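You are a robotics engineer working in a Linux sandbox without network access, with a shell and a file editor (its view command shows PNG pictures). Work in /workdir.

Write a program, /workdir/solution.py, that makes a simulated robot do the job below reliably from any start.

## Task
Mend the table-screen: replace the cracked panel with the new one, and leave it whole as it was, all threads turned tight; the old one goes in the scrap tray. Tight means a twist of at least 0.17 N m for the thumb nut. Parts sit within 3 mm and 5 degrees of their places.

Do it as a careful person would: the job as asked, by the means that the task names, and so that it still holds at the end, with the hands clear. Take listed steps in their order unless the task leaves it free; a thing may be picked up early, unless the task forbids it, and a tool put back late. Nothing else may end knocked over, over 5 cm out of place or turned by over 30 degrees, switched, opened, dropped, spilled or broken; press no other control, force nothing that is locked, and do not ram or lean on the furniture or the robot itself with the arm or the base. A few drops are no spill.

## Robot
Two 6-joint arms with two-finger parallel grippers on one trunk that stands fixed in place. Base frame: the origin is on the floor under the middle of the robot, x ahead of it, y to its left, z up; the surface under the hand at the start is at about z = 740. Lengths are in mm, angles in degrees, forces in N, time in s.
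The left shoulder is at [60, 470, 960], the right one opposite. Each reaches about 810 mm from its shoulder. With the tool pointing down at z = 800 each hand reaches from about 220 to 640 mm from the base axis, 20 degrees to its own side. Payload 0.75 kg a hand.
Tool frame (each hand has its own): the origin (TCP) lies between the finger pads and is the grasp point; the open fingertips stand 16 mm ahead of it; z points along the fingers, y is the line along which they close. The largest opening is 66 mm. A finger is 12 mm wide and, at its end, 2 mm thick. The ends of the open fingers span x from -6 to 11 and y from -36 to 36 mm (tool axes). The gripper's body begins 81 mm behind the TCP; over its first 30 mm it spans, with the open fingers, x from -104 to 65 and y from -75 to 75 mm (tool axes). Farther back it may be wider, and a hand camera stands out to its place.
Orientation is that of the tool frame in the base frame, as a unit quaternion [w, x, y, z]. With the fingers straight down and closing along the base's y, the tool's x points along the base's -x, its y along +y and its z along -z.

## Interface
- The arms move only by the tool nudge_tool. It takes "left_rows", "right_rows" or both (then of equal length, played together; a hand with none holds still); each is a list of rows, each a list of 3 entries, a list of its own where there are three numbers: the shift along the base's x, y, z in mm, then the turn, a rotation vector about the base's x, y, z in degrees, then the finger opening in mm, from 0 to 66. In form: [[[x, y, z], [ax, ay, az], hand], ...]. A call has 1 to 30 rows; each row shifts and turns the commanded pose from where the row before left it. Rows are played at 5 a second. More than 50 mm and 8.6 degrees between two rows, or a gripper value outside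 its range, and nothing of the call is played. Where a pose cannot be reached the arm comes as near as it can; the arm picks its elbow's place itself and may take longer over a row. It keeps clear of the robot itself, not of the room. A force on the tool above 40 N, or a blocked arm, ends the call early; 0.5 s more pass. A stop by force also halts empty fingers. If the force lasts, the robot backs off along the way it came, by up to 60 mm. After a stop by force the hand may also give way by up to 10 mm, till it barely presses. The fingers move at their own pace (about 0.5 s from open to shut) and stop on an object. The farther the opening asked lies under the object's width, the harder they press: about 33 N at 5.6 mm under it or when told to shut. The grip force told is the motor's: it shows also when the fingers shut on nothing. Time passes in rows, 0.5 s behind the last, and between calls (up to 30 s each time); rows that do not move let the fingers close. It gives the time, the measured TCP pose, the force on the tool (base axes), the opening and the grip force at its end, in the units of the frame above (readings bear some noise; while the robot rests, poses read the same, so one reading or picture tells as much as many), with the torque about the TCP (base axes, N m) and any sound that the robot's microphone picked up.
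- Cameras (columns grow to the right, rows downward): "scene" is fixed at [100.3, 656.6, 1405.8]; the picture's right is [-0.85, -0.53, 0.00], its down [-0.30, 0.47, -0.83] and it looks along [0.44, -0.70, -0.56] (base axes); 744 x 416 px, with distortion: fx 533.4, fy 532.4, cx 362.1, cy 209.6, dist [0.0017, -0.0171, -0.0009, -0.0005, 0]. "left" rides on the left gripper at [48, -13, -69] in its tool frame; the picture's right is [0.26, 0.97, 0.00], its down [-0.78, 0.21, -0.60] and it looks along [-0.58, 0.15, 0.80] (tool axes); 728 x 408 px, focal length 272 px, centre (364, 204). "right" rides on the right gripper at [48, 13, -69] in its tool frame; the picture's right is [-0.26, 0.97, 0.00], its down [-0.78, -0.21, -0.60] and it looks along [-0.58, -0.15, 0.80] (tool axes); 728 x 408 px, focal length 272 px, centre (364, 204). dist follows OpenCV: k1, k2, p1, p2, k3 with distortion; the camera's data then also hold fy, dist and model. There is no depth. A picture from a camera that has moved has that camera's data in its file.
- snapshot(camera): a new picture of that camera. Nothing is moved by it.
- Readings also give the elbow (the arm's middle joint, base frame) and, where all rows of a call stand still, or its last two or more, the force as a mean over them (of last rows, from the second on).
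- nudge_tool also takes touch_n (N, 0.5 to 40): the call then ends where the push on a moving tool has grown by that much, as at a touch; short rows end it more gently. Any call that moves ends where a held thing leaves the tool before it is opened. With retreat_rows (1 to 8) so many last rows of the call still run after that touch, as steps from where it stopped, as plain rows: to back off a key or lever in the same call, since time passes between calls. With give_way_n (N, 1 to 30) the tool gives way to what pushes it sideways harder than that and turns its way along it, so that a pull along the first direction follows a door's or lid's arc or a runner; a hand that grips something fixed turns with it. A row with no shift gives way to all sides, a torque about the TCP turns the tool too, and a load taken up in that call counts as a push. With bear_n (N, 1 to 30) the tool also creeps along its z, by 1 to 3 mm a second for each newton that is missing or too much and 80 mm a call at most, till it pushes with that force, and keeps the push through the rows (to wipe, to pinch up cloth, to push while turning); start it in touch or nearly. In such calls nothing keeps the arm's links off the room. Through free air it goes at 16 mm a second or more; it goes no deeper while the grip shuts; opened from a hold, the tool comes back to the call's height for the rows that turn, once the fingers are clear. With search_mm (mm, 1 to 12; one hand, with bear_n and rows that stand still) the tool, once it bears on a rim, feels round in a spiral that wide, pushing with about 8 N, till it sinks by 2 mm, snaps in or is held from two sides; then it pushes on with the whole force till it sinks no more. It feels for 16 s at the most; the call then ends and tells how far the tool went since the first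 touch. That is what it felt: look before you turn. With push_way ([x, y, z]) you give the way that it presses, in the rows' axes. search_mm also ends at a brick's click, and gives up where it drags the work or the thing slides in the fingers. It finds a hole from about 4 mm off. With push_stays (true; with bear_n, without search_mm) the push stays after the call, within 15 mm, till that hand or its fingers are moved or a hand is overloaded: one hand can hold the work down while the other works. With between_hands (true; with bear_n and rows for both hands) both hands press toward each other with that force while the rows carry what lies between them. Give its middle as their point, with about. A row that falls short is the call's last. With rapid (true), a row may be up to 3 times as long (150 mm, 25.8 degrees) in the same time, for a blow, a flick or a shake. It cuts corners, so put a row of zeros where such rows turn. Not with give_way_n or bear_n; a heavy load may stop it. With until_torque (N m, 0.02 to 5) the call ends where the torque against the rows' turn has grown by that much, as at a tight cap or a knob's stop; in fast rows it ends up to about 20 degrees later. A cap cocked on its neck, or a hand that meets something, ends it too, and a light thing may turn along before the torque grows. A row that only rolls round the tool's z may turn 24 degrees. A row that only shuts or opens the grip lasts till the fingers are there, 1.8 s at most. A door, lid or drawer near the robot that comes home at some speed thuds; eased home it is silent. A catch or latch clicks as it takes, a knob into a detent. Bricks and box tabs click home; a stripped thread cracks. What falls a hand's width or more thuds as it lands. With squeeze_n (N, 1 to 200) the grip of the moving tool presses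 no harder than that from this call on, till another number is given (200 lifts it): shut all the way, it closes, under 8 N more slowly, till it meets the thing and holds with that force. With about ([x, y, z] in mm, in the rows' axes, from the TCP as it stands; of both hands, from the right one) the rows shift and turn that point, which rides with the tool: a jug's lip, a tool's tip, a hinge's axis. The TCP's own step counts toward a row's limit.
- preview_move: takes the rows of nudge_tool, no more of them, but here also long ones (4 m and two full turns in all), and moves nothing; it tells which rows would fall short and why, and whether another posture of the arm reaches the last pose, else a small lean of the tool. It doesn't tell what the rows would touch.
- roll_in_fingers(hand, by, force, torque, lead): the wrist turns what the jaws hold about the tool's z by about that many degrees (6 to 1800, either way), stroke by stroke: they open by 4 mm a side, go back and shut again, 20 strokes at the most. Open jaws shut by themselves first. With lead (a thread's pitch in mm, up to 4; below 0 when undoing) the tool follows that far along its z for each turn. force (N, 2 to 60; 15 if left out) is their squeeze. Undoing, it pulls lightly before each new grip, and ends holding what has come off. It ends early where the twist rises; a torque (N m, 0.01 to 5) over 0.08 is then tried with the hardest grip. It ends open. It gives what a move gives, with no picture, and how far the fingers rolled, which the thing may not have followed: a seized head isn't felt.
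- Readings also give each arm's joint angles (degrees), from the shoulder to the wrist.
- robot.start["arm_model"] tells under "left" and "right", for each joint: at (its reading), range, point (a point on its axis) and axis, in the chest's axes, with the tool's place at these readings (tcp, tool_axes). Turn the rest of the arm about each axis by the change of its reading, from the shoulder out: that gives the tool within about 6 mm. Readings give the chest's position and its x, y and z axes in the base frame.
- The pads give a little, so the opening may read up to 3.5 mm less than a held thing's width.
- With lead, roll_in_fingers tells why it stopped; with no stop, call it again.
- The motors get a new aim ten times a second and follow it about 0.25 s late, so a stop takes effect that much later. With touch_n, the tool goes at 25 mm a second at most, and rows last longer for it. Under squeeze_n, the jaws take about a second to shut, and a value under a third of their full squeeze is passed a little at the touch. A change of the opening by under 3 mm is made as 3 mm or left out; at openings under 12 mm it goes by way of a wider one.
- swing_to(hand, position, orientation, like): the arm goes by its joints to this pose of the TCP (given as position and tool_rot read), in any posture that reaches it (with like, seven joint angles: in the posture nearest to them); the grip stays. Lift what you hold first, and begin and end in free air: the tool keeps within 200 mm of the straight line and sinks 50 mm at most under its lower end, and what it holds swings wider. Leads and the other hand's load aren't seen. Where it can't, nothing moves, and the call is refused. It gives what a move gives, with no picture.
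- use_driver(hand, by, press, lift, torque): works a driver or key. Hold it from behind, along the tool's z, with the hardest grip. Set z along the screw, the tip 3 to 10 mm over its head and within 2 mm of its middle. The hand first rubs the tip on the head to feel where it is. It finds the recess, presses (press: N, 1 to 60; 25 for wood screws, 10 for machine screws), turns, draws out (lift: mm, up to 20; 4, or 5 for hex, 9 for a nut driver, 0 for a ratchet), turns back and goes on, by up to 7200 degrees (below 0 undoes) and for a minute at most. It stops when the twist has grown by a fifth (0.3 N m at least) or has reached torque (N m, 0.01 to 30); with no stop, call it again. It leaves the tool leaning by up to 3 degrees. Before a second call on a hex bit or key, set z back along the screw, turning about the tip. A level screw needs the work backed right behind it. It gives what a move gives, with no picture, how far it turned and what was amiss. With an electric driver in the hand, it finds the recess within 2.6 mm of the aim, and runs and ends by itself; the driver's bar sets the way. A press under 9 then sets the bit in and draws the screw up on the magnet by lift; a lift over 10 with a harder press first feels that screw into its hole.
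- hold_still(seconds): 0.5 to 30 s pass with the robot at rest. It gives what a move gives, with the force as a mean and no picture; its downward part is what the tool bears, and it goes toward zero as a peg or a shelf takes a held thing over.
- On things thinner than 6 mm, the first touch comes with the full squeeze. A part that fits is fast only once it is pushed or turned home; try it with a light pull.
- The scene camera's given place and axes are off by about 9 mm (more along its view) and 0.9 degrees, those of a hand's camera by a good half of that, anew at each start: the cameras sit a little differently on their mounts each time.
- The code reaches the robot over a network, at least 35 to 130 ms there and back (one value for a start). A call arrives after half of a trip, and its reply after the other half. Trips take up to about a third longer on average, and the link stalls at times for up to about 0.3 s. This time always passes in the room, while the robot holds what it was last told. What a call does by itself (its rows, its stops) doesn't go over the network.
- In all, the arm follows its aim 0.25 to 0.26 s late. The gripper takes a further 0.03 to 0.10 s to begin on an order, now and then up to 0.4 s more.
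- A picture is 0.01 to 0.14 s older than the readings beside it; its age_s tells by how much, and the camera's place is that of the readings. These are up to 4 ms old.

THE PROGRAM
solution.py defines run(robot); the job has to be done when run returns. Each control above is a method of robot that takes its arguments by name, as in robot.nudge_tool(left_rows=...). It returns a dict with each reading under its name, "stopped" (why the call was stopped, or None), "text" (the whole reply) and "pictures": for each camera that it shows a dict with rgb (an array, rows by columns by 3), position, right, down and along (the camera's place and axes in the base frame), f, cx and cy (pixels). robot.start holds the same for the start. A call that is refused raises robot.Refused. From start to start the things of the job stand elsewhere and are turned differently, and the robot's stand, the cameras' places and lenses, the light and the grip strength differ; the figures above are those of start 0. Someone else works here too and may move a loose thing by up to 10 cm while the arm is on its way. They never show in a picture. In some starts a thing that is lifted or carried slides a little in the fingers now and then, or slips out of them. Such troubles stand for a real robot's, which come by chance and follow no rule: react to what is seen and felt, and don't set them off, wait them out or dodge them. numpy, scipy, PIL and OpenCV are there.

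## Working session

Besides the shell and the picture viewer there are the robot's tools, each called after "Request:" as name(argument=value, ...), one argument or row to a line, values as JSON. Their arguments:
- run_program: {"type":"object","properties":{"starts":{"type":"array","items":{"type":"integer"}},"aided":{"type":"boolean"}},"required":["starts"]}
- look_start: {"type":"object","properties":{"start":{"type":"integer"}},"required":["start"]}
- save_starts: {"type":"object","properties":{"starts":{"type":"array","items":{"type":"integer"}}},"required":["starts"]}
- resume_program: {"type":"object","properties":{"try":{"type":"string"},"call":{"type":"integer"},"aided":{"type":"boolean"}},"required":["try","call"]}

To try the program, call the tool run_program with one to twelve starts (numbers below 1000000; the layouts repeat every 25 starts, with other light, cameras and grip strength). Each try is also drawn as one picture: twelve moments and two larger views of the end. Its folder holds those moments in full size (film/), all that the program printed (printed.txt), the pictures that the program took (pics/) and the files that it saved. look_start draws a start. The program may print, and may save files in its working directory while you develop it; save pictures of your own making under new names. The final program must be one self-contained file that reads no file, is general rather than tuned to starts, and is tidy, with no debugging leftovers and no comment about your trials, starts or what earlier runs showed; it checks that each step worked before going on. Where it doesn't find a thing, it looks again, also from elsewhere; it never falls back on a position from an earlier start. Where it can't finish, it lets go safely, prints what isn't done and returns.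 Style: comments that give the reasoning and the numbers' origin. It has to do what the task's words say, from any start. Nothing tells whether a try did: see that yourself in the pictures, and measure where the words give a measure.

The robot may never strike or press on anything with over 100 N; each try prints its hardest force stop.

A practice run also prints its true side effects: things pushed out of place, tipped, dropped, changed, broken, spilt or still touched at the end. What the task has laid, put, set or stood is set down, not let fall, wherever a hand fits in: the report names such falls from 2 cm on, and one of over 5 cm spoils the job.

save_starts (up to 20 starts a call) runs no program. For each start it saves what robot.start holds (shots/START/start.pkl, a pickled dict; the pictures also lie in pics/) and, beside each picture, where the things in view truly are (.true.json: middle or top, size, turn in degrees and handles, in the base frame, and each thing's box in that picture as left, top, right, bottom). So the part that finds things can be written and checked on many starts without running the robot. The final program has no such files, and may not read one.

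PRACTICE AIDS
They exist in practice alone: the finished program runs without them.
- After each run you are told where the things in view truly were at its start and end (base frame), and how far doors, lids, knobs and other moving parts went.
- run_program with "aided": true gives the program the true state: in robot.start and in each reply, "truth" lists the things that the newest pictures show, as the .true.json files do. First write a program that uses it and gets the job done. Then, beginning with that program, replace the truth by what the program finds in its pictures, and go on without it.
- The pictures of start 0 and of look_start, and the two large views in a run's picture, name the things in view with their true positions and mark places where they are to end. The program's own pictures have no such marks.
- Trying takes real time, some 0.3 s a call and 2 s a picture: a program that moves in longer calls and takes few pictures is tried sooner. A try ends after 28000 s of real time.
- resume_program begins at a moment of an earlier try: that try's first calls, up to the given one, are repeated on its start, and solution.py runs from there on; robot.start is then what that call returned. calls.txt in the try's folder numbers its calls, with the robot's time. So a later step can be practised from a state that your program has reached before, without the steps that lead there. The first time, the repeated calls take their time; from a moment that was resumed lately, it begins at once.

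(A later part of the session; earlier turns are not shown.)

```bash
cd /workdir; cat src/c_camera.py
```

```text
# ---------------------------------------------------------------------------------------------
# Pictures
# ---------------------------------------------------------------------------------------------
# The three straight edges that a finger shows to its own hand's camera (outer, inner and tip),
# in tool axes for the finger on the +y side of a shut gripper. They were triangulated from
# pictures at several openings. Behind them: which side of each edge is the finger.
FINGER_EDGES = np.array([[[8.56, 2.21, 15], [16.71, 19.36, -25]],
                         [[-1.15, -0.14, 15], [-23.32, 6.07, -45]],
                         [[7.5, -0.04, 15.34], [-1.0, -0.21, 14.96]]])
FINGER_SIDES = np.array([1, -1, -1])
FINGER_HULLS = [np.array([[8.6, 2.2, 15.3], [8.6, 0, 15.3], [-1.2, -0.2, 15.3], [-1.2, 2.2, 15.3],
                          [-27, 7, -55], [17.5, 21, -29], [17.5, 4.5, -29], [-27, 33, -55]]),
                np.array([[17.5, 21, -29], [17.5, 4.5, -29], [-27, 7, -55], [24, 6, -42],
                          [24, 27, -42], [24, 6, -58], [24, 45, -52], [-27, 45, -62],
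                          [-27, 7, -75], [10, 7, -70]])]
TIP = 15.5  # the fingertips' way ahead of the TCP


def finger(points, side, opening):
    return (points + [0, opening / 2, 0]) * [1, side, 1]


def sample(image, pixels):
    return map_coordinates(image, [pixels[..., 1], pixels[..., 0]], order=1, mode="nearest")


def ramp(value, zero, one):
    return np.clip((value - zero) / (one - zero), 0, 1)


class Camera:
    """A hand's camera: its lens, and its mount (its pose in the tool frame)."""

    def __init__(self, picture, tool):
        axes = Rotation.from_matrix(np.c_[picture["right"], picture["down"], picture["along"]])
        self.told = inv(tool) @ pose(picture["position"], axes.as_matrix())
        self.mount = self.told
        self.f = picture["f"]
        self.centre = np.array([picture["cx"], picture["cy"]]) - 0.5
        self.size = np.array(picture["rgb"].shape[1::-1])
        self.table = self.table_colour(picture["rgb"], tool)

    def table_colour(self, rgb, tool):
        """The colour in which this camera shows the wooden table, from a picture of its middle."""
        x, y = np.mgrid[290:430:5.0, -150:300:5.0].reshape(2, -1)
        pixels = self.pixel(apply(inv(tool @ self.mount), np.c_[x, y, np.full_like(x, TABLE)]))
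        column, row = np.int32(pixels[((pixels > 0) & (pixels < self.size - 1)).all(1)]).T
        colours = (cv2.GaussianBlur(rgb.astype(np.float32), (0, 0), 2) + 6)[row, column]
        # Wood is 1.1 to 1.3 times as red as green, and 1.6 to 2.1 times as red as blue.
        return np.median(colours[(colours[:, :1] > colours[:, 1:] * [1.03, 1.4]).all(1)], 0)

    def pixel(self, points):
        return points[..., :2] / np.maximum(points[..., 2:], 1.0) * self.f + self.centre

    def ray(self, pixels):
        return np.c_[(pixels - self.centre) / self.f, np.ones(len(pixels))]

    def slope(self, points, normals):
        """How far a point's image moves along the normal for a twist in the camera's frame."""
        depth = points[:, 2:]
        pull = self.f / depth * np.c_[normals, -(normals * points[:, :2]).sum(1) / depth[:, 0]]
        return np.c_[np.cross(points, pull) * RAD, pull]

    def finger_mask(self, opening):
        mask = np.zeros(self.size[::-1], np.uint8)
        for side in (1, -1):
            for hull in FINGER_HULLS:
                points = apply(inv(self.mount), finger(hull, side, opening))
                points[:, 2] = np.maximum(points[:, 2], 6)
                cv2.fillConvexPoly(mask, cv2.convexHull(np.int32(self.pixel(points))), 1)
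        return cv2.dilate(mask, cv2.getStructuringElement(cv2.MORPH_ELLIPSE, (9, 9)))

    def _finger_points(self, mount, opening):
        """Points on the fingers' edges (camera frame), with the image normals that point out."""
        points, normals = [], []
        for side in (1, -1):
            for edge, inside, count in zip(FINGER_EDGES, FINGER_SIDES, (30, 30, 8)):
                a, b = apply(inv(mount), finger(edge, side, opening))
                along = self.pixel(b) - self.pixel(a)
                points.append(a + (b - a) * np.linspace(0.06, 0.9, count)[:, None])
                normals.append(np.tile(along[::-1] * [1, -1] * inside * side / norm(along), (count, 1)))
        return np.concatenate(points), np.concatenate(normals)

    def calibrate(self, shots):
        """Find the true mount from pictures (rgb, opening) of the hand's own open fingers."""
        greys = [(cv2.GaussianBlur(rgb.astype(np.float32).mean(2), (0, 0), 0.6), opening)
                 for rgb, opening in shots]
        # The mount is off by some 5 mm, most along the view: first try all shifts to 3 times that.
        across = np.arange(-11, 11.1, 1.0)
        shifts = np.stack(np.meshgrid(across, across, np.arange(-18, 18.1, 2)), -1).reshape(-1, 3)
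        score = 0
        for grey, opening in greys:
            points, normals = (part[::3] for part in self._finger_points(self.told, opening))
            dark = np.minimum(cv2.GaussianBlur(grey, (0, 0), 1), 110)
            at = self.pixel(points - shifts[:, None])
            score = score + (sample(dark, at + 3 * normals) - sample(dark, at - 3 * normals)).sum(1)
        off = np.r_[0, 0, 0, shifts[score.argmax()]]
        prior = np.diag(1 / np.array([0.35, 0.35, 0.35, 4, 4, 6]) ** 2)
        for reach in (6, 4, 3, 2, 2, 2):
            hessian, gradient, misses = prior.copy(), prior @ off, []
            for grey, opening in greys:
                points, normals = self._finger_points(twisted(self.told, off), opening)
                steps = np.arange(-reach - 2, reach + 2.1, 0.25)
                profile = sample(grey, self.pixel(points)[:, None] + steps[:, None] * normals[:, None])
                rise = np.gradient(profile, axis=1) * 4
                peak = rise[:, 8:-8].argmax(1) + 8
                rows, window = np.arange(len(points))[:, None], peak[:, None] + np.arange(-5, 6)
                top = rise[rows, window]
                weight = np.maximum(top - 0.4 * top[:, 5:6], 0) + 1e-9
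                miss = (weight * steps[window]).sum(1) / weight.sum(1)
                good = (top[:, 5] > 8) & (profile[rows[:, 0], peak - 8] < 95)
                slope = self.slope(points, normals)
                trust = good / (0.4 ** 2 + (2 * miss / reach) ** 2 * 0.64)
                hessian += slope.T @ (slope * trust[:, None])
                gradient += slope.T @ (trust * miss)
                misses.append(np.where(good, np.abs(miss), 9))
            off = off - np.linalg.solve(hessian, gradient)
        self.mount = twisted(self.told, off)
        return np.mean(np.concatenate(misses) < 0.6)


class Shot:
    """One picture, with how much each pixel looks like each paint (0 to 1)."""

    def __init__(self, camera, rgb, opening):
        self.camera = camera
        self.rgb = rgb.astype(np.float32)
        self.mask = camera.finger_mask(opening)
        soft = cv2.GaussianBlur(self.rgb, (0, 0), 0.8) + 6
        # Colours are taken against the table's, as a = log green/red and b = log green/blue. So
        # measured, (a, b) is (0.34, 0) for the green paint, (-0.04, 0.35) for brass, (0.17, -0.35)
        # for paper and the black tray, (0.1, -0.08) for a panel in the shade, (0.15, -0.22) for
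        # one in the light, and (-0.25, -0.3) for its petals.
        red, light, blue = np.moveaxis(np.log(soft / camera.table), 2, 0)
        a, b = light - red, light - blue
        plain = ramp(a - 0.1 * np.maximum(light, 0), 0.025, 0.06) * ramp(b, 0.13, 0.05)
        petal = ramp(a + b, -0.14, -0.2) * ramp(a, -0.38, -0.32)
        cream = (np.maximum(plain, petal) * ramp(a, 0.28, 0.21) * ramp(b - a / 3, -0.35, -0.31)
                 * ramp(light, -1.25, -0.95))
        # The panel's top edge is often overexposed to white. So is paper, but that is wide.
        white = np.float32(ramp(soft.min(2), 185, 215))
        white -= 0.45 * cv2.morphologyEx(white, cv2.MORPH_OPEN, np.ones((21, 21), np.uint8))
        # Where the lamp is mirrored in a nut, its top is bright yellow or white: a bright patch
        # that borders on brass is brass too.
        brass = np.float32(ramp(a + b, 0.09, 0.19) * ramp(a, 0.24, 0.17))
        bright = np.float32(ramp((soft / soft.max((0, 1)))[..., :2].min(2), 0.8, 0.88))
        glare = cv2.dilate(cv2.erode(brass, np.ones((3, 3), np.uint8)), np.ones((9, 9), np.uint8))
        for _ in range(45):
            glare = np.minimum(cv2.dilate(glare, np.ones((3, 3), np.uint8)), bright)
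        # A panel's top, up to 30 px wide, has 1.5 times the blue of the table or the holder beside it.
        stripe = cv2.morphologyEx(np.float32(blue), cv2.MORPH_TOPHAT, np.ones((35, 35), np.uint8))
        self.paint = {
            STRIPE: ramp(stripe, 0.15, 0.4) * ramp(blue, 0.0, 0.25),
            PINK: ramp(a, 0.02, -0.08) * ramp(b, -0.06, -0.14),
            GREEN: ramp(a, 0.21, 0.29) * ramp(b, -0.24, -0.15),
            CREAM: np.maximum(cream, white),
            BRASS: np.maximum(brass, glare),
            BLACK: (ramp(np.hypot(a - 0.16, b + 0.33) - 0.15 * ramp(light, -0.7, -1.1), 0.22, 0.12)
                    * ramp(light, -0.05, -0.3)),
            WOOD: ramp(np.abs(a + 0.02), 0.14, 0.09) * ramp(np.abs(b), 0.24, 0.18)}

    def free(self, pixels, border=4):
        """Which pixels lie in the picture and aren't behind the hand's own fingers."""
        inside = ((pixels > border) & (pixels < self.camera.size - 1 - border)).all(-1)
        at = np.int32(np.where(inside[..., None], pixels + 0.5, 0))
        return inside & (self.mask[at[..., 1], at[..., 0]] == 0)

    def find_edges(self, outline, reach):
        """For each outline point, the way (pixels, outward) to its paint's edge, and if found."""
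        steps = np.arange(-reach - 2.5, reach + 2.6, 0.5)
        line = outline.pixels[:, None] + steps[:, None] * outline.normals[:, None]
        along = outline.normals[:, None, ::-1] * [-1, 1]
        colour = sum(np.stack([sample(self.rgb[..., c], line + k * along) for c in range(3)], -1)
                     for k in (-1, 0, 1)) / 3
        like = np.zeros(line.shape[:2])
        for paint in np.unique(outline.paint):
            these = outline.paint == paint
            like[these] = sample(self.paint[paint], line[these])
        # The paint says which edge is meant; the colour's half-way point says where it lies.
        drop = (like[:, :-10] + like[:, 2:-8] - like[:, 8:-2] - like[:, 10:]) / 2 * outline.sign[:, None]
        # The leaflet and its drawings, or a nut's shadow, may have the same paint: there any edge may do.
        mimicked = np.isin(outline.paint, (CREAM, GREEN, BRASS))[:, None]
        drop = np.maximum(drop, 0.4 * mimicked * (np.minimum(like[:, :-10], like[:, 2:-8]) > 0.3))
        change = norm(colour[:, 2:] - colour[:, :-2], axis=2)[:, 4:-4]
        steps = steps[5:-5]
        best = (np.clip(drop, 0, 1) ** 2 * np.sqrt(change) * np.exp(-(steps / reach) ** 2 / 4)).argmax(1)
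        rows = np.arange(len(best))
        window = colour[rows[:, None], best[:, None] + np.arange(11)]
        contrast = window[:, -2:].mean(1) - window[:, :2].mean(1)
        rise = np.diff((window * contrast[:, None]).sum(2), axis=1)
        weight = np.maximum(rise - 0.35 * rise.max(1, keepdims=True), 0) + 1e-9
        way = steps[best] + (weight * (np.arange(10) - 4.5) / 2).sum(1) / weight.sum(1)
        return way, (drop[rows, best] > 0.35) & (norm(contrast, axis=1) > 12)


def first_hit(solids, rays):
    """Depth and index of the first solid (prism, pose in the camera's frame) on each ray."""
    depth, index = np.full(len(rays), np.inf), np.full(len(rays), -1)
    for k, (prism, frame) in enumerate(solids):
        normals = prism.normals @ frame[:3, :3].T
        facing = rays @ normals.T
        facing[np.abs(facing) < 1e-9] = 1e-9
        cut = (prism.levels + normals @ frame[:3, 3]) / facing
        enter = np.where(facing < 0, cut, 0).max(1)
        hit = (enter > 0) & (enter < np.where(facing > 0, cut, np.inf).min(1)) & (enter < depth)
        depth[hit], index[hit] = enter[hit], k
    return depth, index


class Outline:
    """The points of some solids' outlines at which a change of paint ought to be seen."""

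    def __init__(self, shot, solids, wanted):
        camera, rows = shot.camera, [np.zeros((0, 7))]
        for k in wanted:
            prism, frame = solids[k]
            front = prism.levels + prism.normals @ frame[:3, :3].T @ frame[:3, 3] < 0
            rim = front[prism.faces[:, 0]] != front[prism.faces[:, 1]]
            points, steps = apply(frame, prism.points[rim]), prism.steps[rim] @ frame[:3, :3].T
            plane = np.cross(points, steps)
            plane *= -np.sign(plane @ apply(frame, prism.middle))[:, None]
            length = norm(camera.pixel(points + steps) - camera.pixel(points), axis=1)
            rows.append(np.c_[points, plane[:, :2] / (norm(plane[:, :2], axis=1)[:, None] + 1e-9),
                              prism.trust * np.minimum(1, length / 5), np.full(len(points), k)])
        rows = np.concatenate(rows)
        rows = rows[(rows[:, 2] > 20) & (rows[:, 5] > 0.03) & shot.free(camera.pixel(rows[:, :3]))]
        pixels, normals, solid = camera.pixel(rows[:, :3]), rows[:, 3:5], rows[:, 6].astype(int)
        paints = np.array([prism.paint for prism, _ in solids] + [NOTHING])
        (_, inner), (_, edge), (beyond, outer), (_, farther) = (
            first_hit(solids, camera.ray(pixels + way * normals)) for way in (-3, -0.3, 0.5, 3))
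        own, other = paints[solid], paints[outer]
        keep = ((edge == solid) & (paints[inner] == own) & (other != own) & (other != OTHER)
                & (paints[farther] == other) & (beyond > rows[:, 2] - 2.5))
        self.points, self.pixels, self.normals = rows[keep, :3], pixels[keep], normals[keep]
        self.weight, self.solid = rows[keep, 5], solid[keep]
        # Green is the surest paint, so an edge against green is sought as the start of green.
        self.paint = np.where(other == GREEN, GREEN, own)[keep]
        self.sign = np.where(other == GREEN, -1, 1)[keep]
```

```bash
cd /workdir; cat src/d_arm.py
```

```text
# ---------------------------------------------------------------------------------------------
# Arms
# ---------------------------------------------------------------------------------------------
JOINTS = [0, 1, 3, 4, 5, 6]  # of the seven that are read; the third is fixed
# From shoulder to wrist is 606 mm with the elbow straight. The last 13 mm take 24 degrees of
# the elbow, where the arm is no longer to be steered finely.
REACH = 593.0


class Friction:
    """How far each joint stops short of its aim: a sag by its load, and friction against its way.

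    The lag is the sum of five terms, each with a factor that a Kalman filter learns: the load,
    the way, the way times the load, and two more that hold only near the present posture.
    """
    HALF = np.array([0.17, 0.75, 0.4, 0.2, 0.2, 0.22])  # usual friction, in degrees of lag

    def __init__(self):
        self.factors = np.zeros((6, 5))
        self.factors[:, 1] = self.HALF
        self.factors[1:3, 0] = 0.6
        self.cov = np.array([np.diag(np.square(half * np.array([1, 0.4, 0.3, 0.3, 0.1]))) for half in self.HALF])

    @staticmethod
    def terms(load, way):
        return np.c_[load, way, way * np.abs(load), np.ones(6), way]

    def lag(self, load, way):
        return (self.terms(load, way) * self.factors).sum(1)

    def forget(self, travel):
        """What holds near one posture fades over some 20 degrees of travel."""
        kept = np.exp(-travel / 20)
        fade = np.array([1, 1, 1, kept, kept])
        self.factors *= fade
        self.cov *= np.outer(fade, fade)
        self.cov += (1.01 - kept ** 2) * self.HALF[:, None, None] ** 2 * np.diag([0, 0, 0, 0.2, 0.1]) ** 2

    def learn(self, load, way, lag, moved):
        terms = self.terms(load, way)
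        miss = np.clip(lag - self.lag(load, way), -1, 1)
        for j in np.flatnonzero(way):
            if abs(moved[j]) < 0.01:
                miss[j] += 0.15 * way[j] * self.HALF[j]  # it has not moved: the friction is still higher
            gain = self.cov[j] @ terms[j] / (terms[j] @ self.cov[j] @ terms[j] + 0.1 ** 2)
            self.factors[j] += gain * miss[j]
            self.cov[j] -= np.outer(gain, terms[j] @ self.cov[j])


class Arm:
    """One arm. Joint readings are off by constant offsets, which the Scene learns from pictures.

    Each joint also stops short of its aim by its friction, up to a degree (8 mm at the hand).
    The arm keeps track of its aim and of that lag both ways, and aims beyond by just as much.
    """

    def __init__(self, robot, name):
        start = robot.start
        model = start["arm_model"][name]
        chest = pose(start["chest position"], np.array(start["chest axes"]).T)
        self.robot, self.name = robot, name
        self.side = 1 if name == "left" else -1
        self.axes = np.array(model["axis"])[JOINTS] @ chest[:3, :3].T
        self.axes /= norm(self.axes, axis=1)[:, None]
        self.pivots = apply(chest, np.array(model["point"])[JOINTS])
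        self.at = np.array(model["at"])[JOINTS]
        self.limits = np.array(model["range"])[JOINTS]
        self.rest = chest @ pose(model["tcp"], Rotation.from_matrix(np.array(model["tool_axes"]).T).as_matrix())
        self.shoulder = self.pivots[1]
        self.hand_length = norm(self.rest[:3, 3] - self.pivots[4])
        self.spin = np.sign(self.axes[5] @ self.rest[:3, 2])  # the last joint's way about the tool's z
        self.offsets = np.zeros(6)
        self.slack = np.eye(4)  # what the offsets leave unexplained at this posture
        self.travel = 0.0       # joint travel since the last picture
        self.missed = []        # postures of which it fell short, as it keeps clear of the robot itself
        self.read(start)
        self.camera = Camera(start["pictures"][name], self.forward(self.q)[0])
        self.opening = 66.0
        self.friction = Friction()
        self.aim, self.command = self.q.copy(), self.forward(self.q)[0]

    # -- geometry --

    def forward(self, q):
        """The tool's pose at these joint angles, and its twist for a degree of each joint."""
        frame, axes, pivots = np.eye(4), [], []
        for axis, pivot, spin in zip(self.axes, self.pivots, turn(self.axes * (q - self.at)[:, None])):
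            axes.append(frame[:3, :3] @ axis)
            pivots.append(frame[:3, :3] @ pivot + frame[:3, 3])
            frame = frame @ pose(pivot - spin @ pivot, spin)
        tool = frame @ self.rest
        return tool, np.r_[np.array(axes).T, np.cross(axes, tool[:3, 3] - np.array(pivots)).T * RAD]

    def stretch(self, tool):
        return norm(tool[:3, 3] - self.hand_length * tool[:3, 2] - self.shoulder)

    def solve(self, tool, seed):
        """The joint angles nearest to the seed that give this pose, or None."""
        if self.stretch(tool) > REACH + 10:
            return None
        q = np.array(seed, float)
        scale = np.array([4, 4, 4, 1, 1, 1.0])
        for _ in range(60):
            now, slopes = self.forward(q)
            miss = between(now, tool) * scale
            if norm(miss) < 0.01:
                return q
            slopes = slopes * scale[:, None]
            step = np.linalg.solve(slopes.T @ slopes + 0.01 * np.eye(6), slopes.T @ miss)
            q += step * min(1, 15 / np.abs(step).max())
        return None

    def posture(self, tool, seed=None):
        """Joint readings that put the tool truly there, clear of the joints' limits, or None."""
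        if seed is None:
            # Elbow up and wrist bent down, with the waist turned to the wrist.
            wrist = tool[:3, 3] - self.hand_length * tool[:3, 2] - self.shoulder
            waist = np.degrees(np.arctan2(wrist[1], wrist[0])) * self.axes[0, 2]
            seed = [waist, 20, 70, 0, 80, 0]
            seed[5] = np.clip(between(self.forward(seed)[0], tool)[:3] @ tool[:3, 2] * self.spin, -150, 150)
        q = self.solve(tool @ inv(self.slack), seed + self.offsets)
        if q is None:
            return None
        q -= self.offsets
        if abs(q[5]) > 180:
            q[5] = wrap(q[5])
        inside = (q > self.limits[:, 0] + 2).all() and (q < self.limits[:, 1] - 2).all()
        return q if inside and sum(np.abs(q - missed).max() < 8 for missed in self.missed) < 2 else None

    def tool_at(self, q):
        return self.forward(q + self.offsets)[0] @ self.slack

    def world(self):
        return self.tool_at(self.q)

    def read(self, reply):
        def get(key):
            return np.array(reply[self.name + "_" + key], float)
        # Angles are told to 0.1 degree, the place to 0.1 mm: together they are finer than either.
        told = pose(get("position"), Rotation.from_quat(np.roll(get("tool_rot"), -1)).as_matrix())
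        q = get("joint angles")[JOINTS]
        tool, slopes = self.forward(q)
        weight = np.array([0.25, 0.25, 0.25, 0.1, 0.1, 0.1])
        q += np.linalg.solve(slopes.T @ (slopes * weight[:, None]) + np.eye(6),
                             slopes.T @ (weight * between(tool, told)))
        if hasattr(self, "q"):
            self.travel += norm((q - self.q) * [1, 1, 1, 1, 1, 0.3])
        self.q = q
        self.width, self.squeeze = float(get("grip_width")), float(get("grasp_force"))
        self.twist = float(get("torque") @ told[:3, 2])

    # -- motion --

    def loads(self, q):
        """Gravity's torque on each joint, as a share of about the most that it can be."""
        tool, slopes = self.forward(q)
        sink = slopes[5] / RAD + np.cross(slopes[:3].T, -0.6 * self.hand_length * tool[:3, 2])[:, 2]
        return sink / [530, 530, 300, 80, 80, 80]

    def row_to(self, aim, opening):
        """The row that takes the command to this aim. The robot rounds shifts to 0.1 mm."""
        step = between(self.command, self.forward(aim)[0])
        shift, spin = np.round(step[3:], 1), np.round(step[:3], 2)
        self.command = pose(self.command[:3, 3] + shift, turn(spin) @ self.command[:3, :3])
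        self.aim, self.opening = np.array(aim), opening
        return [shift.tolist(), spin.tolist(), float(opening)]

    def send(self, aims, opening=None, **options):
        """Play joint aims, one a row."""
        opening = self.opening if opening is None else opening
        aims = [part for last, aim in zip([self.aim] + aims, aims) for part in self.split(last, aim)]
        for k in range(0, len(aims), 30):
            rows = [self.row_to(aim, opening) for aim in aims[k:k + 30]]
            reply = self.robot.nudge_tool(**{self.name + "_rows": rows}, **options)
            self.read(reply)
            if reply["stopped"]:
                # A stop leaves the robot's aim unknown; a swing to where the arm is sets it anew.
                self.swing(self.at_ease())
                raise Trouble(f"the {self.name} arm was {reply['stopped']}")

    def swing(self, q):
        """Go to these joint readings by swing_to, which makes the robot's aim known."""
        told = self.forward(q)[0]
        quaternion = np.roll(Rotation.from_matrix(told[:3, :3]).as_quat(), 1)
        self.read(self.robot.swing_to(hand=self.name, position=told[:3, 3].tolist(),
                                      orientation=quaternion.tolist(), like=np.insert(q, 2, 0).tolist()))
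        self.aim, self.command = np.array(q), told

    def follow(self, path, learn=True, ease=True):
        """Go through these joint readings, one a row. Then ease the joints, or else keep pushing."""
        before = self.q.copy()
        steps = np.diff([before] + list(path), axis=0)
        # A joint that has under 0.04 degrees to go (0.3 mm at the hand) is left alone.
        live = np.abs(np.array(path) - before).max(0) > 0.04
        way, aims = np.zeros(6), []
        for k, q in enumerate(path):
            ahead = steps[k:k + 2].sum(0)
            way = np.where(live & (np.abs(ahead) > 0.003), np.sign(ahead), way)
            lag = self.friction.lag(self.loads(q), way)
            if k == 0 and len(path) > 1:
                aims.append(before + lag)  # the first row only takes up the friction
            aims.append(q + lag)
        pull, load = aims[-1], self.loads(path[-1])
        aims += [pull, path[-1] + self.friction.lag(load, 0 * way) if ease else pull]
        self.send(aims)
        if np.abs(self.q - path[-1]).max() > 6:
            self.missed.append(path[-1])
            self.swing(self.at_ease())
            raise Trouble(f"the {self.name} arm fell short")
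        self.friction.forget(norm(self.q - before))
        if learn:
            self.friction.learn(load, way, pull - self.q, self.q - before)

    def split(self, start, aim):
        """Aims that lead on to this one by steps within a row's 50 mm and 8.6 degrees."""
        step = between(self.forward(start)[0], self.forward(aim)[0])
        only_rolls = norm((aim - start)[:5]) < 1e-6
        if norm(step[:3]) < (23.5 if only_rolls else 8.5) and norm(step[3:]) < 49:
            return [aim]
        middle = (start + aim) / 2
        return self.split(start, middle) + self.split(middle, aim)

    @staticmethod
    def paced(count):
        """Fractions of the way for so many full rows, with a gentle start and end."""
        pace = np.array([1.0] if count <= 1 else [0.5] + [1.0] * (count - 1) + [0.5, 0.2])
        return np.cumsum(pace) / pace.sum()

    def straight(self, start, goal, speed):
        """The tool's poses, one a row, on a straight line (speed in mm/s)."""
        step = between(start, goal)
        count = int(np.ceil(5 * max(norm(step[3:]) / speed, norm(step[:3]) / 30)))
        return [pose(start[:3, 3] + part * step[3:], turn(part * step[:3]) @ start[:3, :3])
                for part in self.paced(count)]

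    def trace(self, tools, q):
        """The postures that lead on from this one through these poses without a jump, or None."""
        path = [q]
        for tool in tools:
            path.append(self.posture(tool, path[-1]))
            if path[-1] is None or np.abs(path[-1] - path[-2]).max() > 60:
                return None
        return path[1:]

    def smooth(self, stops):
        """If straight lines through these poses keep well off the joints' limits and a straight wrist."""
        q = self.posture(stops[0])
        tools = [tool for start, goal in zip(stops, stops[1:]) for tool in self.straight(start, goal, 150)]
        path = None if q is None else self.trace(tools, q)
        return path is not None and all(q[4] > 20 and (np.abs(q - self.limits.T) > 8).all() for q in path)

    def line(self, goal, speed=100.0, **manner):
        path = self.trace(self.straight(self.world(), goal, speed), self.q)
        if path is None:
            raise Trouble(f"the {self.name} arm can't reach {np.round(goal[:3, 3])}")
        self.follow(path, **manner)

    def touch_down(self, goal, beyond):
        """Lower the tool by short steps toward a pose till it is held up. False if it sinks this far past.

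        Friction hides a light touch from the force reading, but the soft arm simply stays behind.
        Friction alone may hold a step up too, so a stall well above the goal has to come twice.
        """
        # Near its shoulder the arm is stiffer, and the steps are shorter.
        step, stalls = min(5, norm((goal[:3, 3] - self.shoulder)[:2]) / 80), 0
        while True:
            height = self.world()[2, 3] - goal[2, 3]
            if height < -beyond or stalls > (height > 2):
                return height >= -beyond
            self.line(shifted(goal, UP * (height - step * (1 + 0.4 * stalls))), 25, learn=False)
            stalls = stalls + 1 if self.world()[2, 3] - goal[2, 3] > height - 0.3 * step else 0

    def joint_path(self, start, stop, speed=200.0):
        """Rows from one posture to another by the joints, which keeps them inside their limits."""
        here = self.tool_at(start)
        step = between(here, self.tool_at(stop))
        rows = max(5 * norm(step[3:]) / speed, norm(step[:3]) / 7.5, np.abs(stop - start).max() / 7.5)
        path = []
        for part in self.paced(int(np.ceil(rows))):
            q = start + (stop - start) * part
            # Where the hand doesn't turn, it is mostly close to something, and goes straight.
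            straight = None if norm(step[:3]) > 1 else self.posture(shifted(here, part * step[3:]), q)
            path.append(q if straight is None else straight)
        return path

    def settle(self, goal, within=0.8, tries=3):
        """Correct till the tool is at the goal. Returns how far off it stays.

        A small move ends about 1 mm from its aim, by chance, so it is simply made again.
        """
        for k in range(tries + 1):
            miss = between(self.world(), goal)
            off = max(norm(miss[3:] * [1, 1, 0.6]), 1.2 * norm(miss[:3]))
            if off < within or k == tries:
                return off
            self.line(goal, 30)

    def at_ease(self):
        """The aim at which the joints stay where they are, and push on nothing."""
        return self.q + self.friction.lag(self.loads(self.q), np.zeros(6))

    def relax(self):
        self.send([self.at_ease()])

    def grip(self, opening, force=None):
        self.send([self.aim], opening, **({} if force is None else {"squeeze_n": force}))

    def roll(self, to):
        """Turn the last joint alone, so that friction holds the rest of the arm where it is."""
        start, by = self.aim.copy(), to - self.aim[5]
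        count = max(1, int(np.ceil(abs(by) / 23)))
        self.send([start + [0, 0, 0, 0, 0, by * (k + 1) / count] for k in range(count)])
```

```bash
cd /workdir; cat src/e_scene.py
```

```text
# ---------------------------------------------------------------------------------------------
# What is where: one Kalman filter over both arms' errors and the poses of all things
# ---------------------------------------------------------------------------------------------
# How far the joints' readings are off (the wrist's most), and what a constant offset leaves
# unexplained at the tool from one posture to the next. Both were measured with the cameras.
OFFSET_DOUBT = [1.5, 1.2, 1.5, 3.5, 3.0, 3.5]
SLACK_DOUBT = [0.3, 0.3, 0.25, 0.9, 0.9, 0.9]
# Things that are in place show 0.7 to 1.0 of their outline, misplaced ones under 0.5. A nut on the
# table may show less, as its shadow has its colour, but nothing else there could pass for it.
SURE, SURE_OF_NUT = 0.6, 0.45


def on_table(shift, yaw):
    """Doubt about a thing that stands upright on the table."""
    return [0.1, 0.1, yaw, shift, shift, 0.3]


class Thing:
    """A rigid thing. Its pose is kept in the frame of what bears it: table, hand or stand."""

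    def __init__(self, name, shape, rest=None, yaws=range(0, 180, 9)):
        self.name, self.shape = name, shape
        self.rest = np.eye(4) if rest is None else rest  # its pose on the table, but for place and turn
        self.yaws = yaws                                 # the turns that look different
        corners = np.concatenate([prism.corners for prism in shape])
        self.middle = (corners.min(0) + corners.max(0)) / 2
        self.breadth = np.ptp(corners, axis=0)[:2].min() / 2
        self.parent, self.pose = None, None
        self.fallen = False  # it may lie any way up
        self.shelves = []    # low things on which it may come to lie

    def world(self):
        return self.pose if self.parent is None else self.parent.world() @ self.pose

    def lowest(self):
        return min(apply(self.world(), prism.corners)[:, 2].min() for prism in self.shape)

    def placed(self):
        return self.pose is not None and (not isinstance(self.parent, Thing) or self.parent.placed())

    def root(self):
        """The thing that rests on the table or in a hand and bears this one, or this one itself."""
        return self.parent.root() if isinstance(self.parent, Thing) else self

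    def edge_on(self, arm):
        """If this is a plate, and the arm's camera is within 12 degrees of its plane."""
        sight = (inv(self.world()) @ arm.world() @ arm.camera.mount)[:3, 3] - self.middle
        return self.breadth < 5 and abs(sight[0]) < 0.2 * norm(sight)

    def rides_on(self, other):
        return other in (self, self.parent) or (isinstance(self.parent, Thing) and self.parent.rides_on(other))


class Scene:
    def __init__(self, robot, arms, things):
        self.robot, self.arms, self.things = robot, arms, things
        self.slot = {arm: 12 * k for k, arm in enumerate(arms)}
        self.slot.update({thing: 12 * len(arms) + 6 * k for k, thing in enumerate(things)})
        self.cov = np.diag(np.square((OFFSET_DOUBT + SLACK_DOUBT) * len(arms) + [1.0] * 6 * len(things)))
        self.random = np.random.default_rng(0)
        self.cells = np.stack(np.meshgrid(np.arange(150, 700, 10.0), np.arange(-700, 800, 10.0), TABLE,
                                          indexing="ij"), -1)[:, :, 0]
        self.bare = np.zeros(self.cells.shape[:2], np.float32)  # where bare table has been seen

    def group(self, thing):
        """The thing, and all that rides on it."""
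        return [thing] + [other for other in self.things if other is not thing and other.rides_on(thing)]

    def put(self, thing, parent, where, doubt):
        """Start a thing's pose anew, in its parent's frame."""
        block = slice(self.slot[thing], self.slot[thing] + 6)
        self.cov[block], self.cov[:, block] = 0, 0
        thing.parent, thing.pose = parent, where
        self.loosen(thing, doubt)

    def hand_over(self, thing, parent, doubt):
        where = thing.world()
        self.put(thing, parent, where if parent is None else inv(parent.world()) @ where, doubt)

    def loosen(self, thing, doubt, frame=None):
        """A thing may have moved by about so much, in its own axes or in those of this frame."""
        block = slice(self.slot[thing], self.slot[thing] + 6)
        axes = np.eye(6) if frame is None else carry(inv(thing.world()) @ frame)
        self.cov[block, block] += axes @ np.diag(np.square(doubt)) @ axes.T

    def unsettle(self, thing, shift, spin):
        """A thing may have slid by about so much: on the table, or else between the finger pads."""
        if thing.parent in self.arms and thing.world()[2, 3] > TABLE + 8:
            self.loosen(thing, [spin / 5, spin, spin / 5, shift, shift / 8, shift], thing.parent.world())
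        else:
            self.loosen(thing, on_table(shift, spin), pose(thing.world()[:3, 3]))

    def age(self):
        """The farther an arm has moved, the less its last picture says about its slack."""
        for arm in self.arms:
            kept = np.exp(-arm.travel / 40)
            block = slice(self.slot[arm] + 6, self.slot[arm] + 12)
            self.cov[block] *= kept
            self.cov[:, block] *= kept
            self.cov[block, block] += (1 - kept ** 2) * np.diag(np.square(SLACK_DOUBT))
            arm.slack = twisted(np.eye(4), kept * between(np.eye(4), arm.slack))
            arm.travel = 0.0

    def sway(self, frame):
        """The twist (base frame) of an arm's tool or a thing for each entry of the state."""
        if frame is None:
            return np.zeros((6, len(self.cov)))
        at, where = self.slot[frame], frame.world()
        if isinstance(frame, Thing):
            out = self.sway(frame.parent)
            out[:, at:at + 6] = carry(where)
        else:
            out = self.sway(None)
            tool, slopes = frame.forward(frame.q + frame.offsets)
            out[:, at:at + 6] = carry(pose(tool[:3, 3])) @ slopes
            out[:, at + 6:at + 12] = carry(where)
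        return out

    def state(self):
        return ([(arm.offsets, arm.slack) for arm in self.arms], [thing.pose for thing in self.things])

    def set_state(self, state, change):
        for arm, (offsets, slack) in zip(self.arms, state[0]):
            at = self.slot[arm]
            arm.offsets, arm.slack = offsets + change[at:at + 6], twisted(slack, change[at + 6:at + 12])
        for thing, where in zip(self.things, state[1]):
            at = self.slot[thing]
            thing.pose = None if where is None else twisted(where, change[at:at + 6])

    def shoot(self, arm):
        picture = self.robot.snapshot(camera=arm.name)["pictures"][arm.name]
        return Shot(arm.camera, picture["rgb"], arm.width)

    def outline(self, arm, shot, things):
        """The outline of these things in the picture, and for each of its points the thing."""
        eye = inv(arm.world() @ arm.camera.mount)
        owners, solids = [], []
        for thing in self.things:
            if thing.placed() and thing.shape[0].paint != NOTHING:
                frame = eye @ thing.world()
                shape, (before, beside, _) = thing.shape, inv(frame)[:3, 3]
                if thing.edge_on(arm):
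                    shape = PANEL_FROM_ABOVE if abs(beside) < PANEL_HALF + 20 else shape
                elif thing.breadth < 5 and thing in things and thing.root() is thing:
                    shape = shape + FLOWERS[np.sign(before)]
                owners += [thing] * len(shape)
                solids += [(prism, frame) for prism in shape]
        wanted = [k for k, thing in enumerate(owners) if thing in things and solids[k][0].trust]
        for other in self.arms:
            if other is not arm:
                solids += [(prism, eye @ other.world()) for prism in gripper_shape(round(other.width))]
        outline = Outline(shot, solids, wanted)
        return outline, np.array([things.index(owners[k]) for k in outline.solid], int)

    def relative(self, arm, thing):
        """The thing's twist as the arm's camera sees it, for each entry of the state."""
        return carry(inv(arm.world() @ arm.camera.mount)) @ (self.sway(thing) - self.sway(arm))

    def seek(self, arm, shot, thing, things, near):
        """The change of state that lays a thing's outline best on its paint, within the doubt."""
        outline, _ = self.outline(arm, shot, [other for other in things if other.rides_on(thing)])
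        if len(outline.points) < 5:
            return np.zeros(len(self.cov))
        pick = np.linspace(0, len(outline.points) - 1, min(120, len(outline.points))).astype(int)
        points, normals, paints = outline.points[pick], outline.normals[pick], outline.paint[pick]
        weight = (outline.sign * outline.weight)[pick] / outline.weight[pick].sum()
        middle = pose(points.mean(0))
        view = carry(inv(middle)) @ self.relative(arm, thing)
        doubt = view @ self.cov @ view.T + 1e-6 * np.eye(6)
        slope = arm.camera.slope(points, normals) @ carry(middle)
        best, spread = np.zeros(6), 1.5 * doubt
        if near:
            # The thing lies on its paint already; just its depth and its turn are still open.
            spread = inv(inv(spread) + np.diag(1 / np.array([8, 8, 8, 12, 12, 30.0]) ** 2))
        for _ in range(6):
            # Candidates are drawn closer and closer round the best, on less and less blur.
            blur = np.sqrt(np.mean(((slope @ spread) * slope).sum(1)))
            if blur < 1.2:
                break
            twists = self.random.multivariate_normal(best, spread, 2500)
            moved = np.einsum("kij,nj->kni", turn(twists[:, :3]), points - middle[:3, 3])
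            pixels = arm.camera.pixel(moved + middle[:3, 3] + twists[:, None, 3:])
            score = -0.004 * ((twists @ inv(doubt)) * twists).sum(1)
            width = np.clip(blur / 6, 1.0, 4.0)
            for paint in np.unique(paints):
                soft, these = cv2.GaussianBlur(shot.paint[paint], (0, 0), width), paints == paint
                at, way = pixels[:, these], (1.5 + width) * normals[these]
                score += (sample(soft, at - way) - sample(soft, at + way)) * shot.free(at, 0) @ weight[these]
            top = twists[np.argsort(-score)[:25]]
            best, spread = top[:3].mean(0), 0.7 * np.cov(top.T) + 0.05 * spread
        return self.cov @ view.T @ np.linalg.solve(doubt, best)

    def refine(self, arm, shot, things, start, change):
        """Draw the outlines onto the picture's edges, beginning with this change of the state.

        Gives a mark, the change, what the picture adds to the knowledge of the state (None if it
        doesn't bear the things out) and the share of each thing's outline that it shows.
        """
        known = inv(self.cov)
        for reach in (6, 4, 2.5, 2, 2):
            self.set_state(start, change)
            outline, owner = self.outline(arm, shot, things)
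            if not len(owner):
                return -np.inf, change, None, dict.fromkeys(things, 0.0)
            way, found = shot.find_edges(outline, reach)
            slope = arm.camera.slope(outline.points, outline.normals)
            rows = np.zeros((len(way), len(change)))
            for k, thing in enumerate(things):
                rows[owner == k] = slope[owner == k] @ self.relative(arm, thing)
            step = np.zeros(len(change))
            for _ in range(3):
                # Edges are found to 0.2 px, but errors of the shapes are common to many points,
                # so each counts as 0.7 px; and points far off the fit count less and less.
                miss = way - rows @ step
                trust = found * outline.weight / 0.7 ** 2 / (1 + (3 * miss / reach) ** 2)
                gained = rows.T @ (rows * trust[:, None])
                step = np.linalg.solve(known + gained, rows.T @ (trust * way) - known @ change)
            change = change + step
        weight = outline.weight
        borne = weight * found * (np.abs(way - rows @ step) < 1.2)
        # Less than about 25 px of outline says too little to call a thing found.
        share = borne.sum() / max(weight.sum(), 5)
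        fits = share > (SURE_OF_NUT if all(thing.shape[0].paint == BRASS for thing in things) else SURE)
        for root in {thing.root() for thing in things}:
            own = np.array([thing.root() is root for thing in things])[owner]
            fits &= borne[own].sum() + 3 > (weight[own].sum() + 3) / 2
            if root.parent is None:
                # A rail that was pushed along its length still fits but for its ends.
                ways = slope[own, 3:] @ (inv(arm.world() @ arm.camera.mount) @ root.world())[:3, :3]
                ways = np.square(ways[:, :2] / norm(ways, axis=1, keepdims=True))
                fits &= (borne[own] @ ways + 1 > (weight[own] @ ways + 1) / 3).all()
        shares = {thing: borne[owner == k].sum() / max(weight[owner == k].sum(), 5) for k, thing in enumerate(things)}
        DEV.setdefault('cands', {})[id(shares)] = share, {thing: weight[owner == k].sum() for k, thing in enumerate(things)}, np.sqrt(change @ known @ change)  # DEV
        return share - 0.002 * change @ known @ change, change, gained if fits else None, shares

    def fit(self, arm, shot, things, near=False):
        """Fit the things' outlines to a picture. If it doesn't bear them out, nothing is changed."""
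        self.age()
        start, sought = self.state(), np.zeros(len(self.cov))
        for thing in things:
            if thing.root() is thing:
                sought += self.seek(arm, shot, thing, things, near)
                self.set_state(start, sought)
        # Paint alone may mislead, so the poses as they were thought to be get their chance too.
        self.mark, change, gained, self.shares = max(
            (self.refine(arm, shot, things, start, change) for change in (sought, 0 * sought)), key=lambda fit: fit[0])
        self.share, self.seen, self.surprise = DEV.pop('cands', {}).get(id(self.shares), (0, self.shares, 0))  # DEV
        if gained is None:
            self.set_state(start, 0 * change)
            return False
        self.set_state(start, change)
        cov = inv(inv(self.cov) + gained)
        self.cov = (cov + cov.T) / 2
        return True

    def look(self, arm, *things):
        """Take a picture and fit these things, with all that rides on them. True if they fit."""
        self.shot = self.shoot(arm)
        return self.fit(arm, self.shot, [other for thing in things for other in self.group(thing)])

    def covered(self, arm, shot, things):
        """The pixels behind the hand's own fingers, the other gripper or one of these things."""
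        eye, mask = inv(arm.world() @ arm.camera.mount), shot.mask.copy()
        for prism, frame in self.solids(things, [other for other in self.arms if other is not arm]):
            points = apply(eye @ frame, np.r_[prism.corners, prism.points])
            points = points[points[:, 2] > 15]
            if len(points) > 2:
                cv2.fillConvexPoly(mask, cv2.convexHull(np.int32(arm.camera.pixel(points))), 1)
        return cv2.dilate(mask, np.ones((5, 5), np.uint8))

    def note_table(self, arm, shot):
        """Enter into the map where the picture shows bare table, and where something else."""
        points = apply(inv(arm.world() @ arm.camera.mount), self.cells)
        pixels = arm.camera.pixel(points)
        seen = shot.free(pixels) & (points[..., 2] > 20) & (norm(points, axis=2) < 650)
        seen &= sample(self.covered(arm, shot, self.things), pixels) == 0
        # The median wipes out specks of paint, which are up to 8 mm wide.
        wood = cv2.medianBlur(np.uint8(255 * shot.paint[WOOD]), 13) / 255
        self.bare[seen] = sample(wood, pixels)[seen]

    def guess(self, arm, shot, thing, places):
        """Try a thing at all these places on the table: where do its paints agree best?

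        Gives the pose, the area that agrees (pixels) and the share of it that is in view there.
        """
        eye = inv(arm.world() @ arm.camera.mount)
        places = places[np.abs(arm.camera.pixel(apply(eye, places)) / arm.camera.size - 0.5).max(1) < 0.6]
        places = places[places[:, 0] > TABLE_FRONT + thing.breadth]
        if not len(places):
            return None, 0.0, 0.0
        before = thing.parent, thing.pose
        thing.parent, thing.pose = None, thing.rest
        group = self.group(thing)
        patches = [(prism.paint, *prism.patches(self.random), frame)
                   for prism, frame in self.solids(group) if prism.trust]
        thing.parent, thing.pose = before
        points = np.concatenate([apply(frame, at) for _, at, _, frame in patches])
        areas = np.concatenate([area @ frame[:3, :3].T for _, _, area, frame in patches])
        paints = np.concatenate([[paint] * len(at) for paint, at, _, _ in patches])
        # A pixel counts for its own paint, and against where it has none of the group's paints.
        alien = 1 - np.max([shot.paint[paint] for paint in set(paints)], 0)
        free = 1 - self.covered(arm, shot, [])
        free[[0, -1]], free[:, [0, -1]] = 0, 0
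        others = [other for other in self.things if other not in group + thing.shelves]
        open_to_it = free * (1 - self.covered(arm, shot, others))
        maps = np.zeros((OTHER,) + free.shape, np.float32)
        for paint in set(paints):
            maps[paint] = cv2.GaussianBlur(shot.paint[paint] - alien, (0, 0), 2) * open_to_it
        if points[:, 2].max() < 35:
            # Round a low thing its paint has to end, or else any wide dark patch would do as the tray.
            angles = np.arange(40) * 9 * RAD
            ring = np.c_[np.cos(angles), np.sin(angles), 0 * angles]
            ring *= (np.abs(points).max(0) * 1.2 + 8) / np.abs(ring).max(1, keepdims=True)
            points, paints = np.r_[points, ring], np.r_[paints, [NOTHING] * len(ring)]
            areas = np.r_[areas, np.tile(UP * np.maximum(areas[:, 2], 0).sum() / len(ring), (len(ring), 1))]
            maps[NOTHING] = cv2.GaussianBlur(alien - 1, (0, 0), 2) * free
        origins, best = apply(eye, places), (None, 0.0, 0.0)
        for yaw in thing.yaws:
            axes = eye[:3, :3] @ turn(UP * yaw)
            at = np.float32(origins[:, None] + points @ axes.T)
            size = np.maximum(-(at * (areas @ axes.T)).sum(2), 0) / np.maximum(at[..., 2], 50) ** 3
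            column, row = np.int32(np.clip(arm.camera.pixel(at) + 0.5, 0, arm.camera.size - 1)).T
            scores = (maps[paints[:, None], row, column] * size.T).sum(0) * arm.camera.f ** 2
            k = scores.argmax()
            if scores[k] > best[1]:
                best = (upright(*places[k], yaw) @ thing.rest, scores[k],
                        np.average(free[row[:, k], column[:, k]], weights=size[k] * (paints != NOTHING)))
        return best

    def shelved(self, arm, thing, where):
        """A thing that seems to lie in or behind a low one lies on it, so much nearer to the camera."""
        eye, middle = inv(arm.world() @ arm.camera.mount), apply(where, thing.middle)
        solids = [(prism, eye @ shifted(frame, UP * thing.middle[2])) for prism, frame in self.solids(thing.shelves)]
        depth = min(1.0, first_hit(solids, apply(eye, [middle]))[0][0])
        return shifted(where, (1 - depth) * (inv(eye)[:3, 3] - middle))

    def rate_lies(self, arm, shot, nut):
        """How well a picture bears out each way in which a nut may lie there, and the poses that fit best."""
        self.age()
        place, marks, poses = (*apply(nut.world(), nut.middle)[:2], nut.lowest()), [], []
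        circle = turn(np.outer(range(0, 360, 30), UP))[:, 0]
        for lie in NUT_LIES:
            self.put(nut, None, shifted(lie, place), [0.01] * 6)
            self.unsettle(nut, 5, 6)
            start = self.state()
            marks.append(self.refine(arm, shot, [nut], start, self.seek(arm, shot, nut, [nut], False))[0])
            poses.append(nut.pose)
            # Upright or upside down, the outline is just the head's; but the dark bore is elsewhere.
            view = inv(arm.world() @ arm.camera.mount) @ nut.pose
            facing = -view[:3, 2] @ view[:3, 3] / norm(view[:3, 3])
            view = view @ pose(UP * NUT_HIGH * (facing > 0))
            inner, outer = (sample(shot.rgb.sum(2), arm.camera.pixel(apply(view, radius * circle))).mean() + 10
                            for radius in (1.7, 4.5))
            marks[-1] += 0.25 * np.clip(np.log(outer / inner), 0, 1.5) * (abs(facing) > 0.4)
            self.set_state(start, np.zeros(len(self.cov)))
        log('  lies', np.array(marks))
        return np.maximum(marks, 0), poses

    def confirm(self, arm, shot, thing, where):
        """Fit a thing that was guessed to rest there on the table. True if it does."""
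        before = thing.parent, thing.pose, self.cov.copy()
        self.put(thing, None, where, [0.01] * 6)
        self.unsettle(thing, 30, 10)
        if self.fit(arm, shot, self.group(thing), near=True):
            return True
        thing.parent, thing.pose, self.cov = before
        return False

    def solids(self, things, arms=()):
        """All prisms of these things and grippers, each with its pose."""
        out = [(prism, thing.world()) for thing in things if thing.placed() for prism in thing.shape]
        return out + [(prism, arm.world()) for arm in arms for prism in gripper_shape(round(arm.width))]


def clearance(moving, fixed, enough=40.0):
    """About the least gap between two sets of solids; below 0 where they meet."""
    least = enough
    if not fixed:
        return least
    middles = np.array([apply(frame, prism.middle) for prism, frame in fixed])
    radii = np.array([prism.radius for prism, _ in fixed])
    for prism, frame in moving:
        apart = norm(middles - apply(frame, prism.middle), axis=1) - radii - prism.radius
        for k in np.flatnonzero(apart < least):
            other, other_frame = fixed[k]
            relative = inv(other_frame) @ frame
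            # One face of the other prism with all corners well beyond it settles the matter.
            if (apply(relative, prism.corners) @ other.normals.T - other.levels).min(0).max() < least:
                least = min(least, other.gap(apply(relative, prism.points)).min(),
                            prism.gap(apply(inv(relative), other.points)).min())
    return least
```

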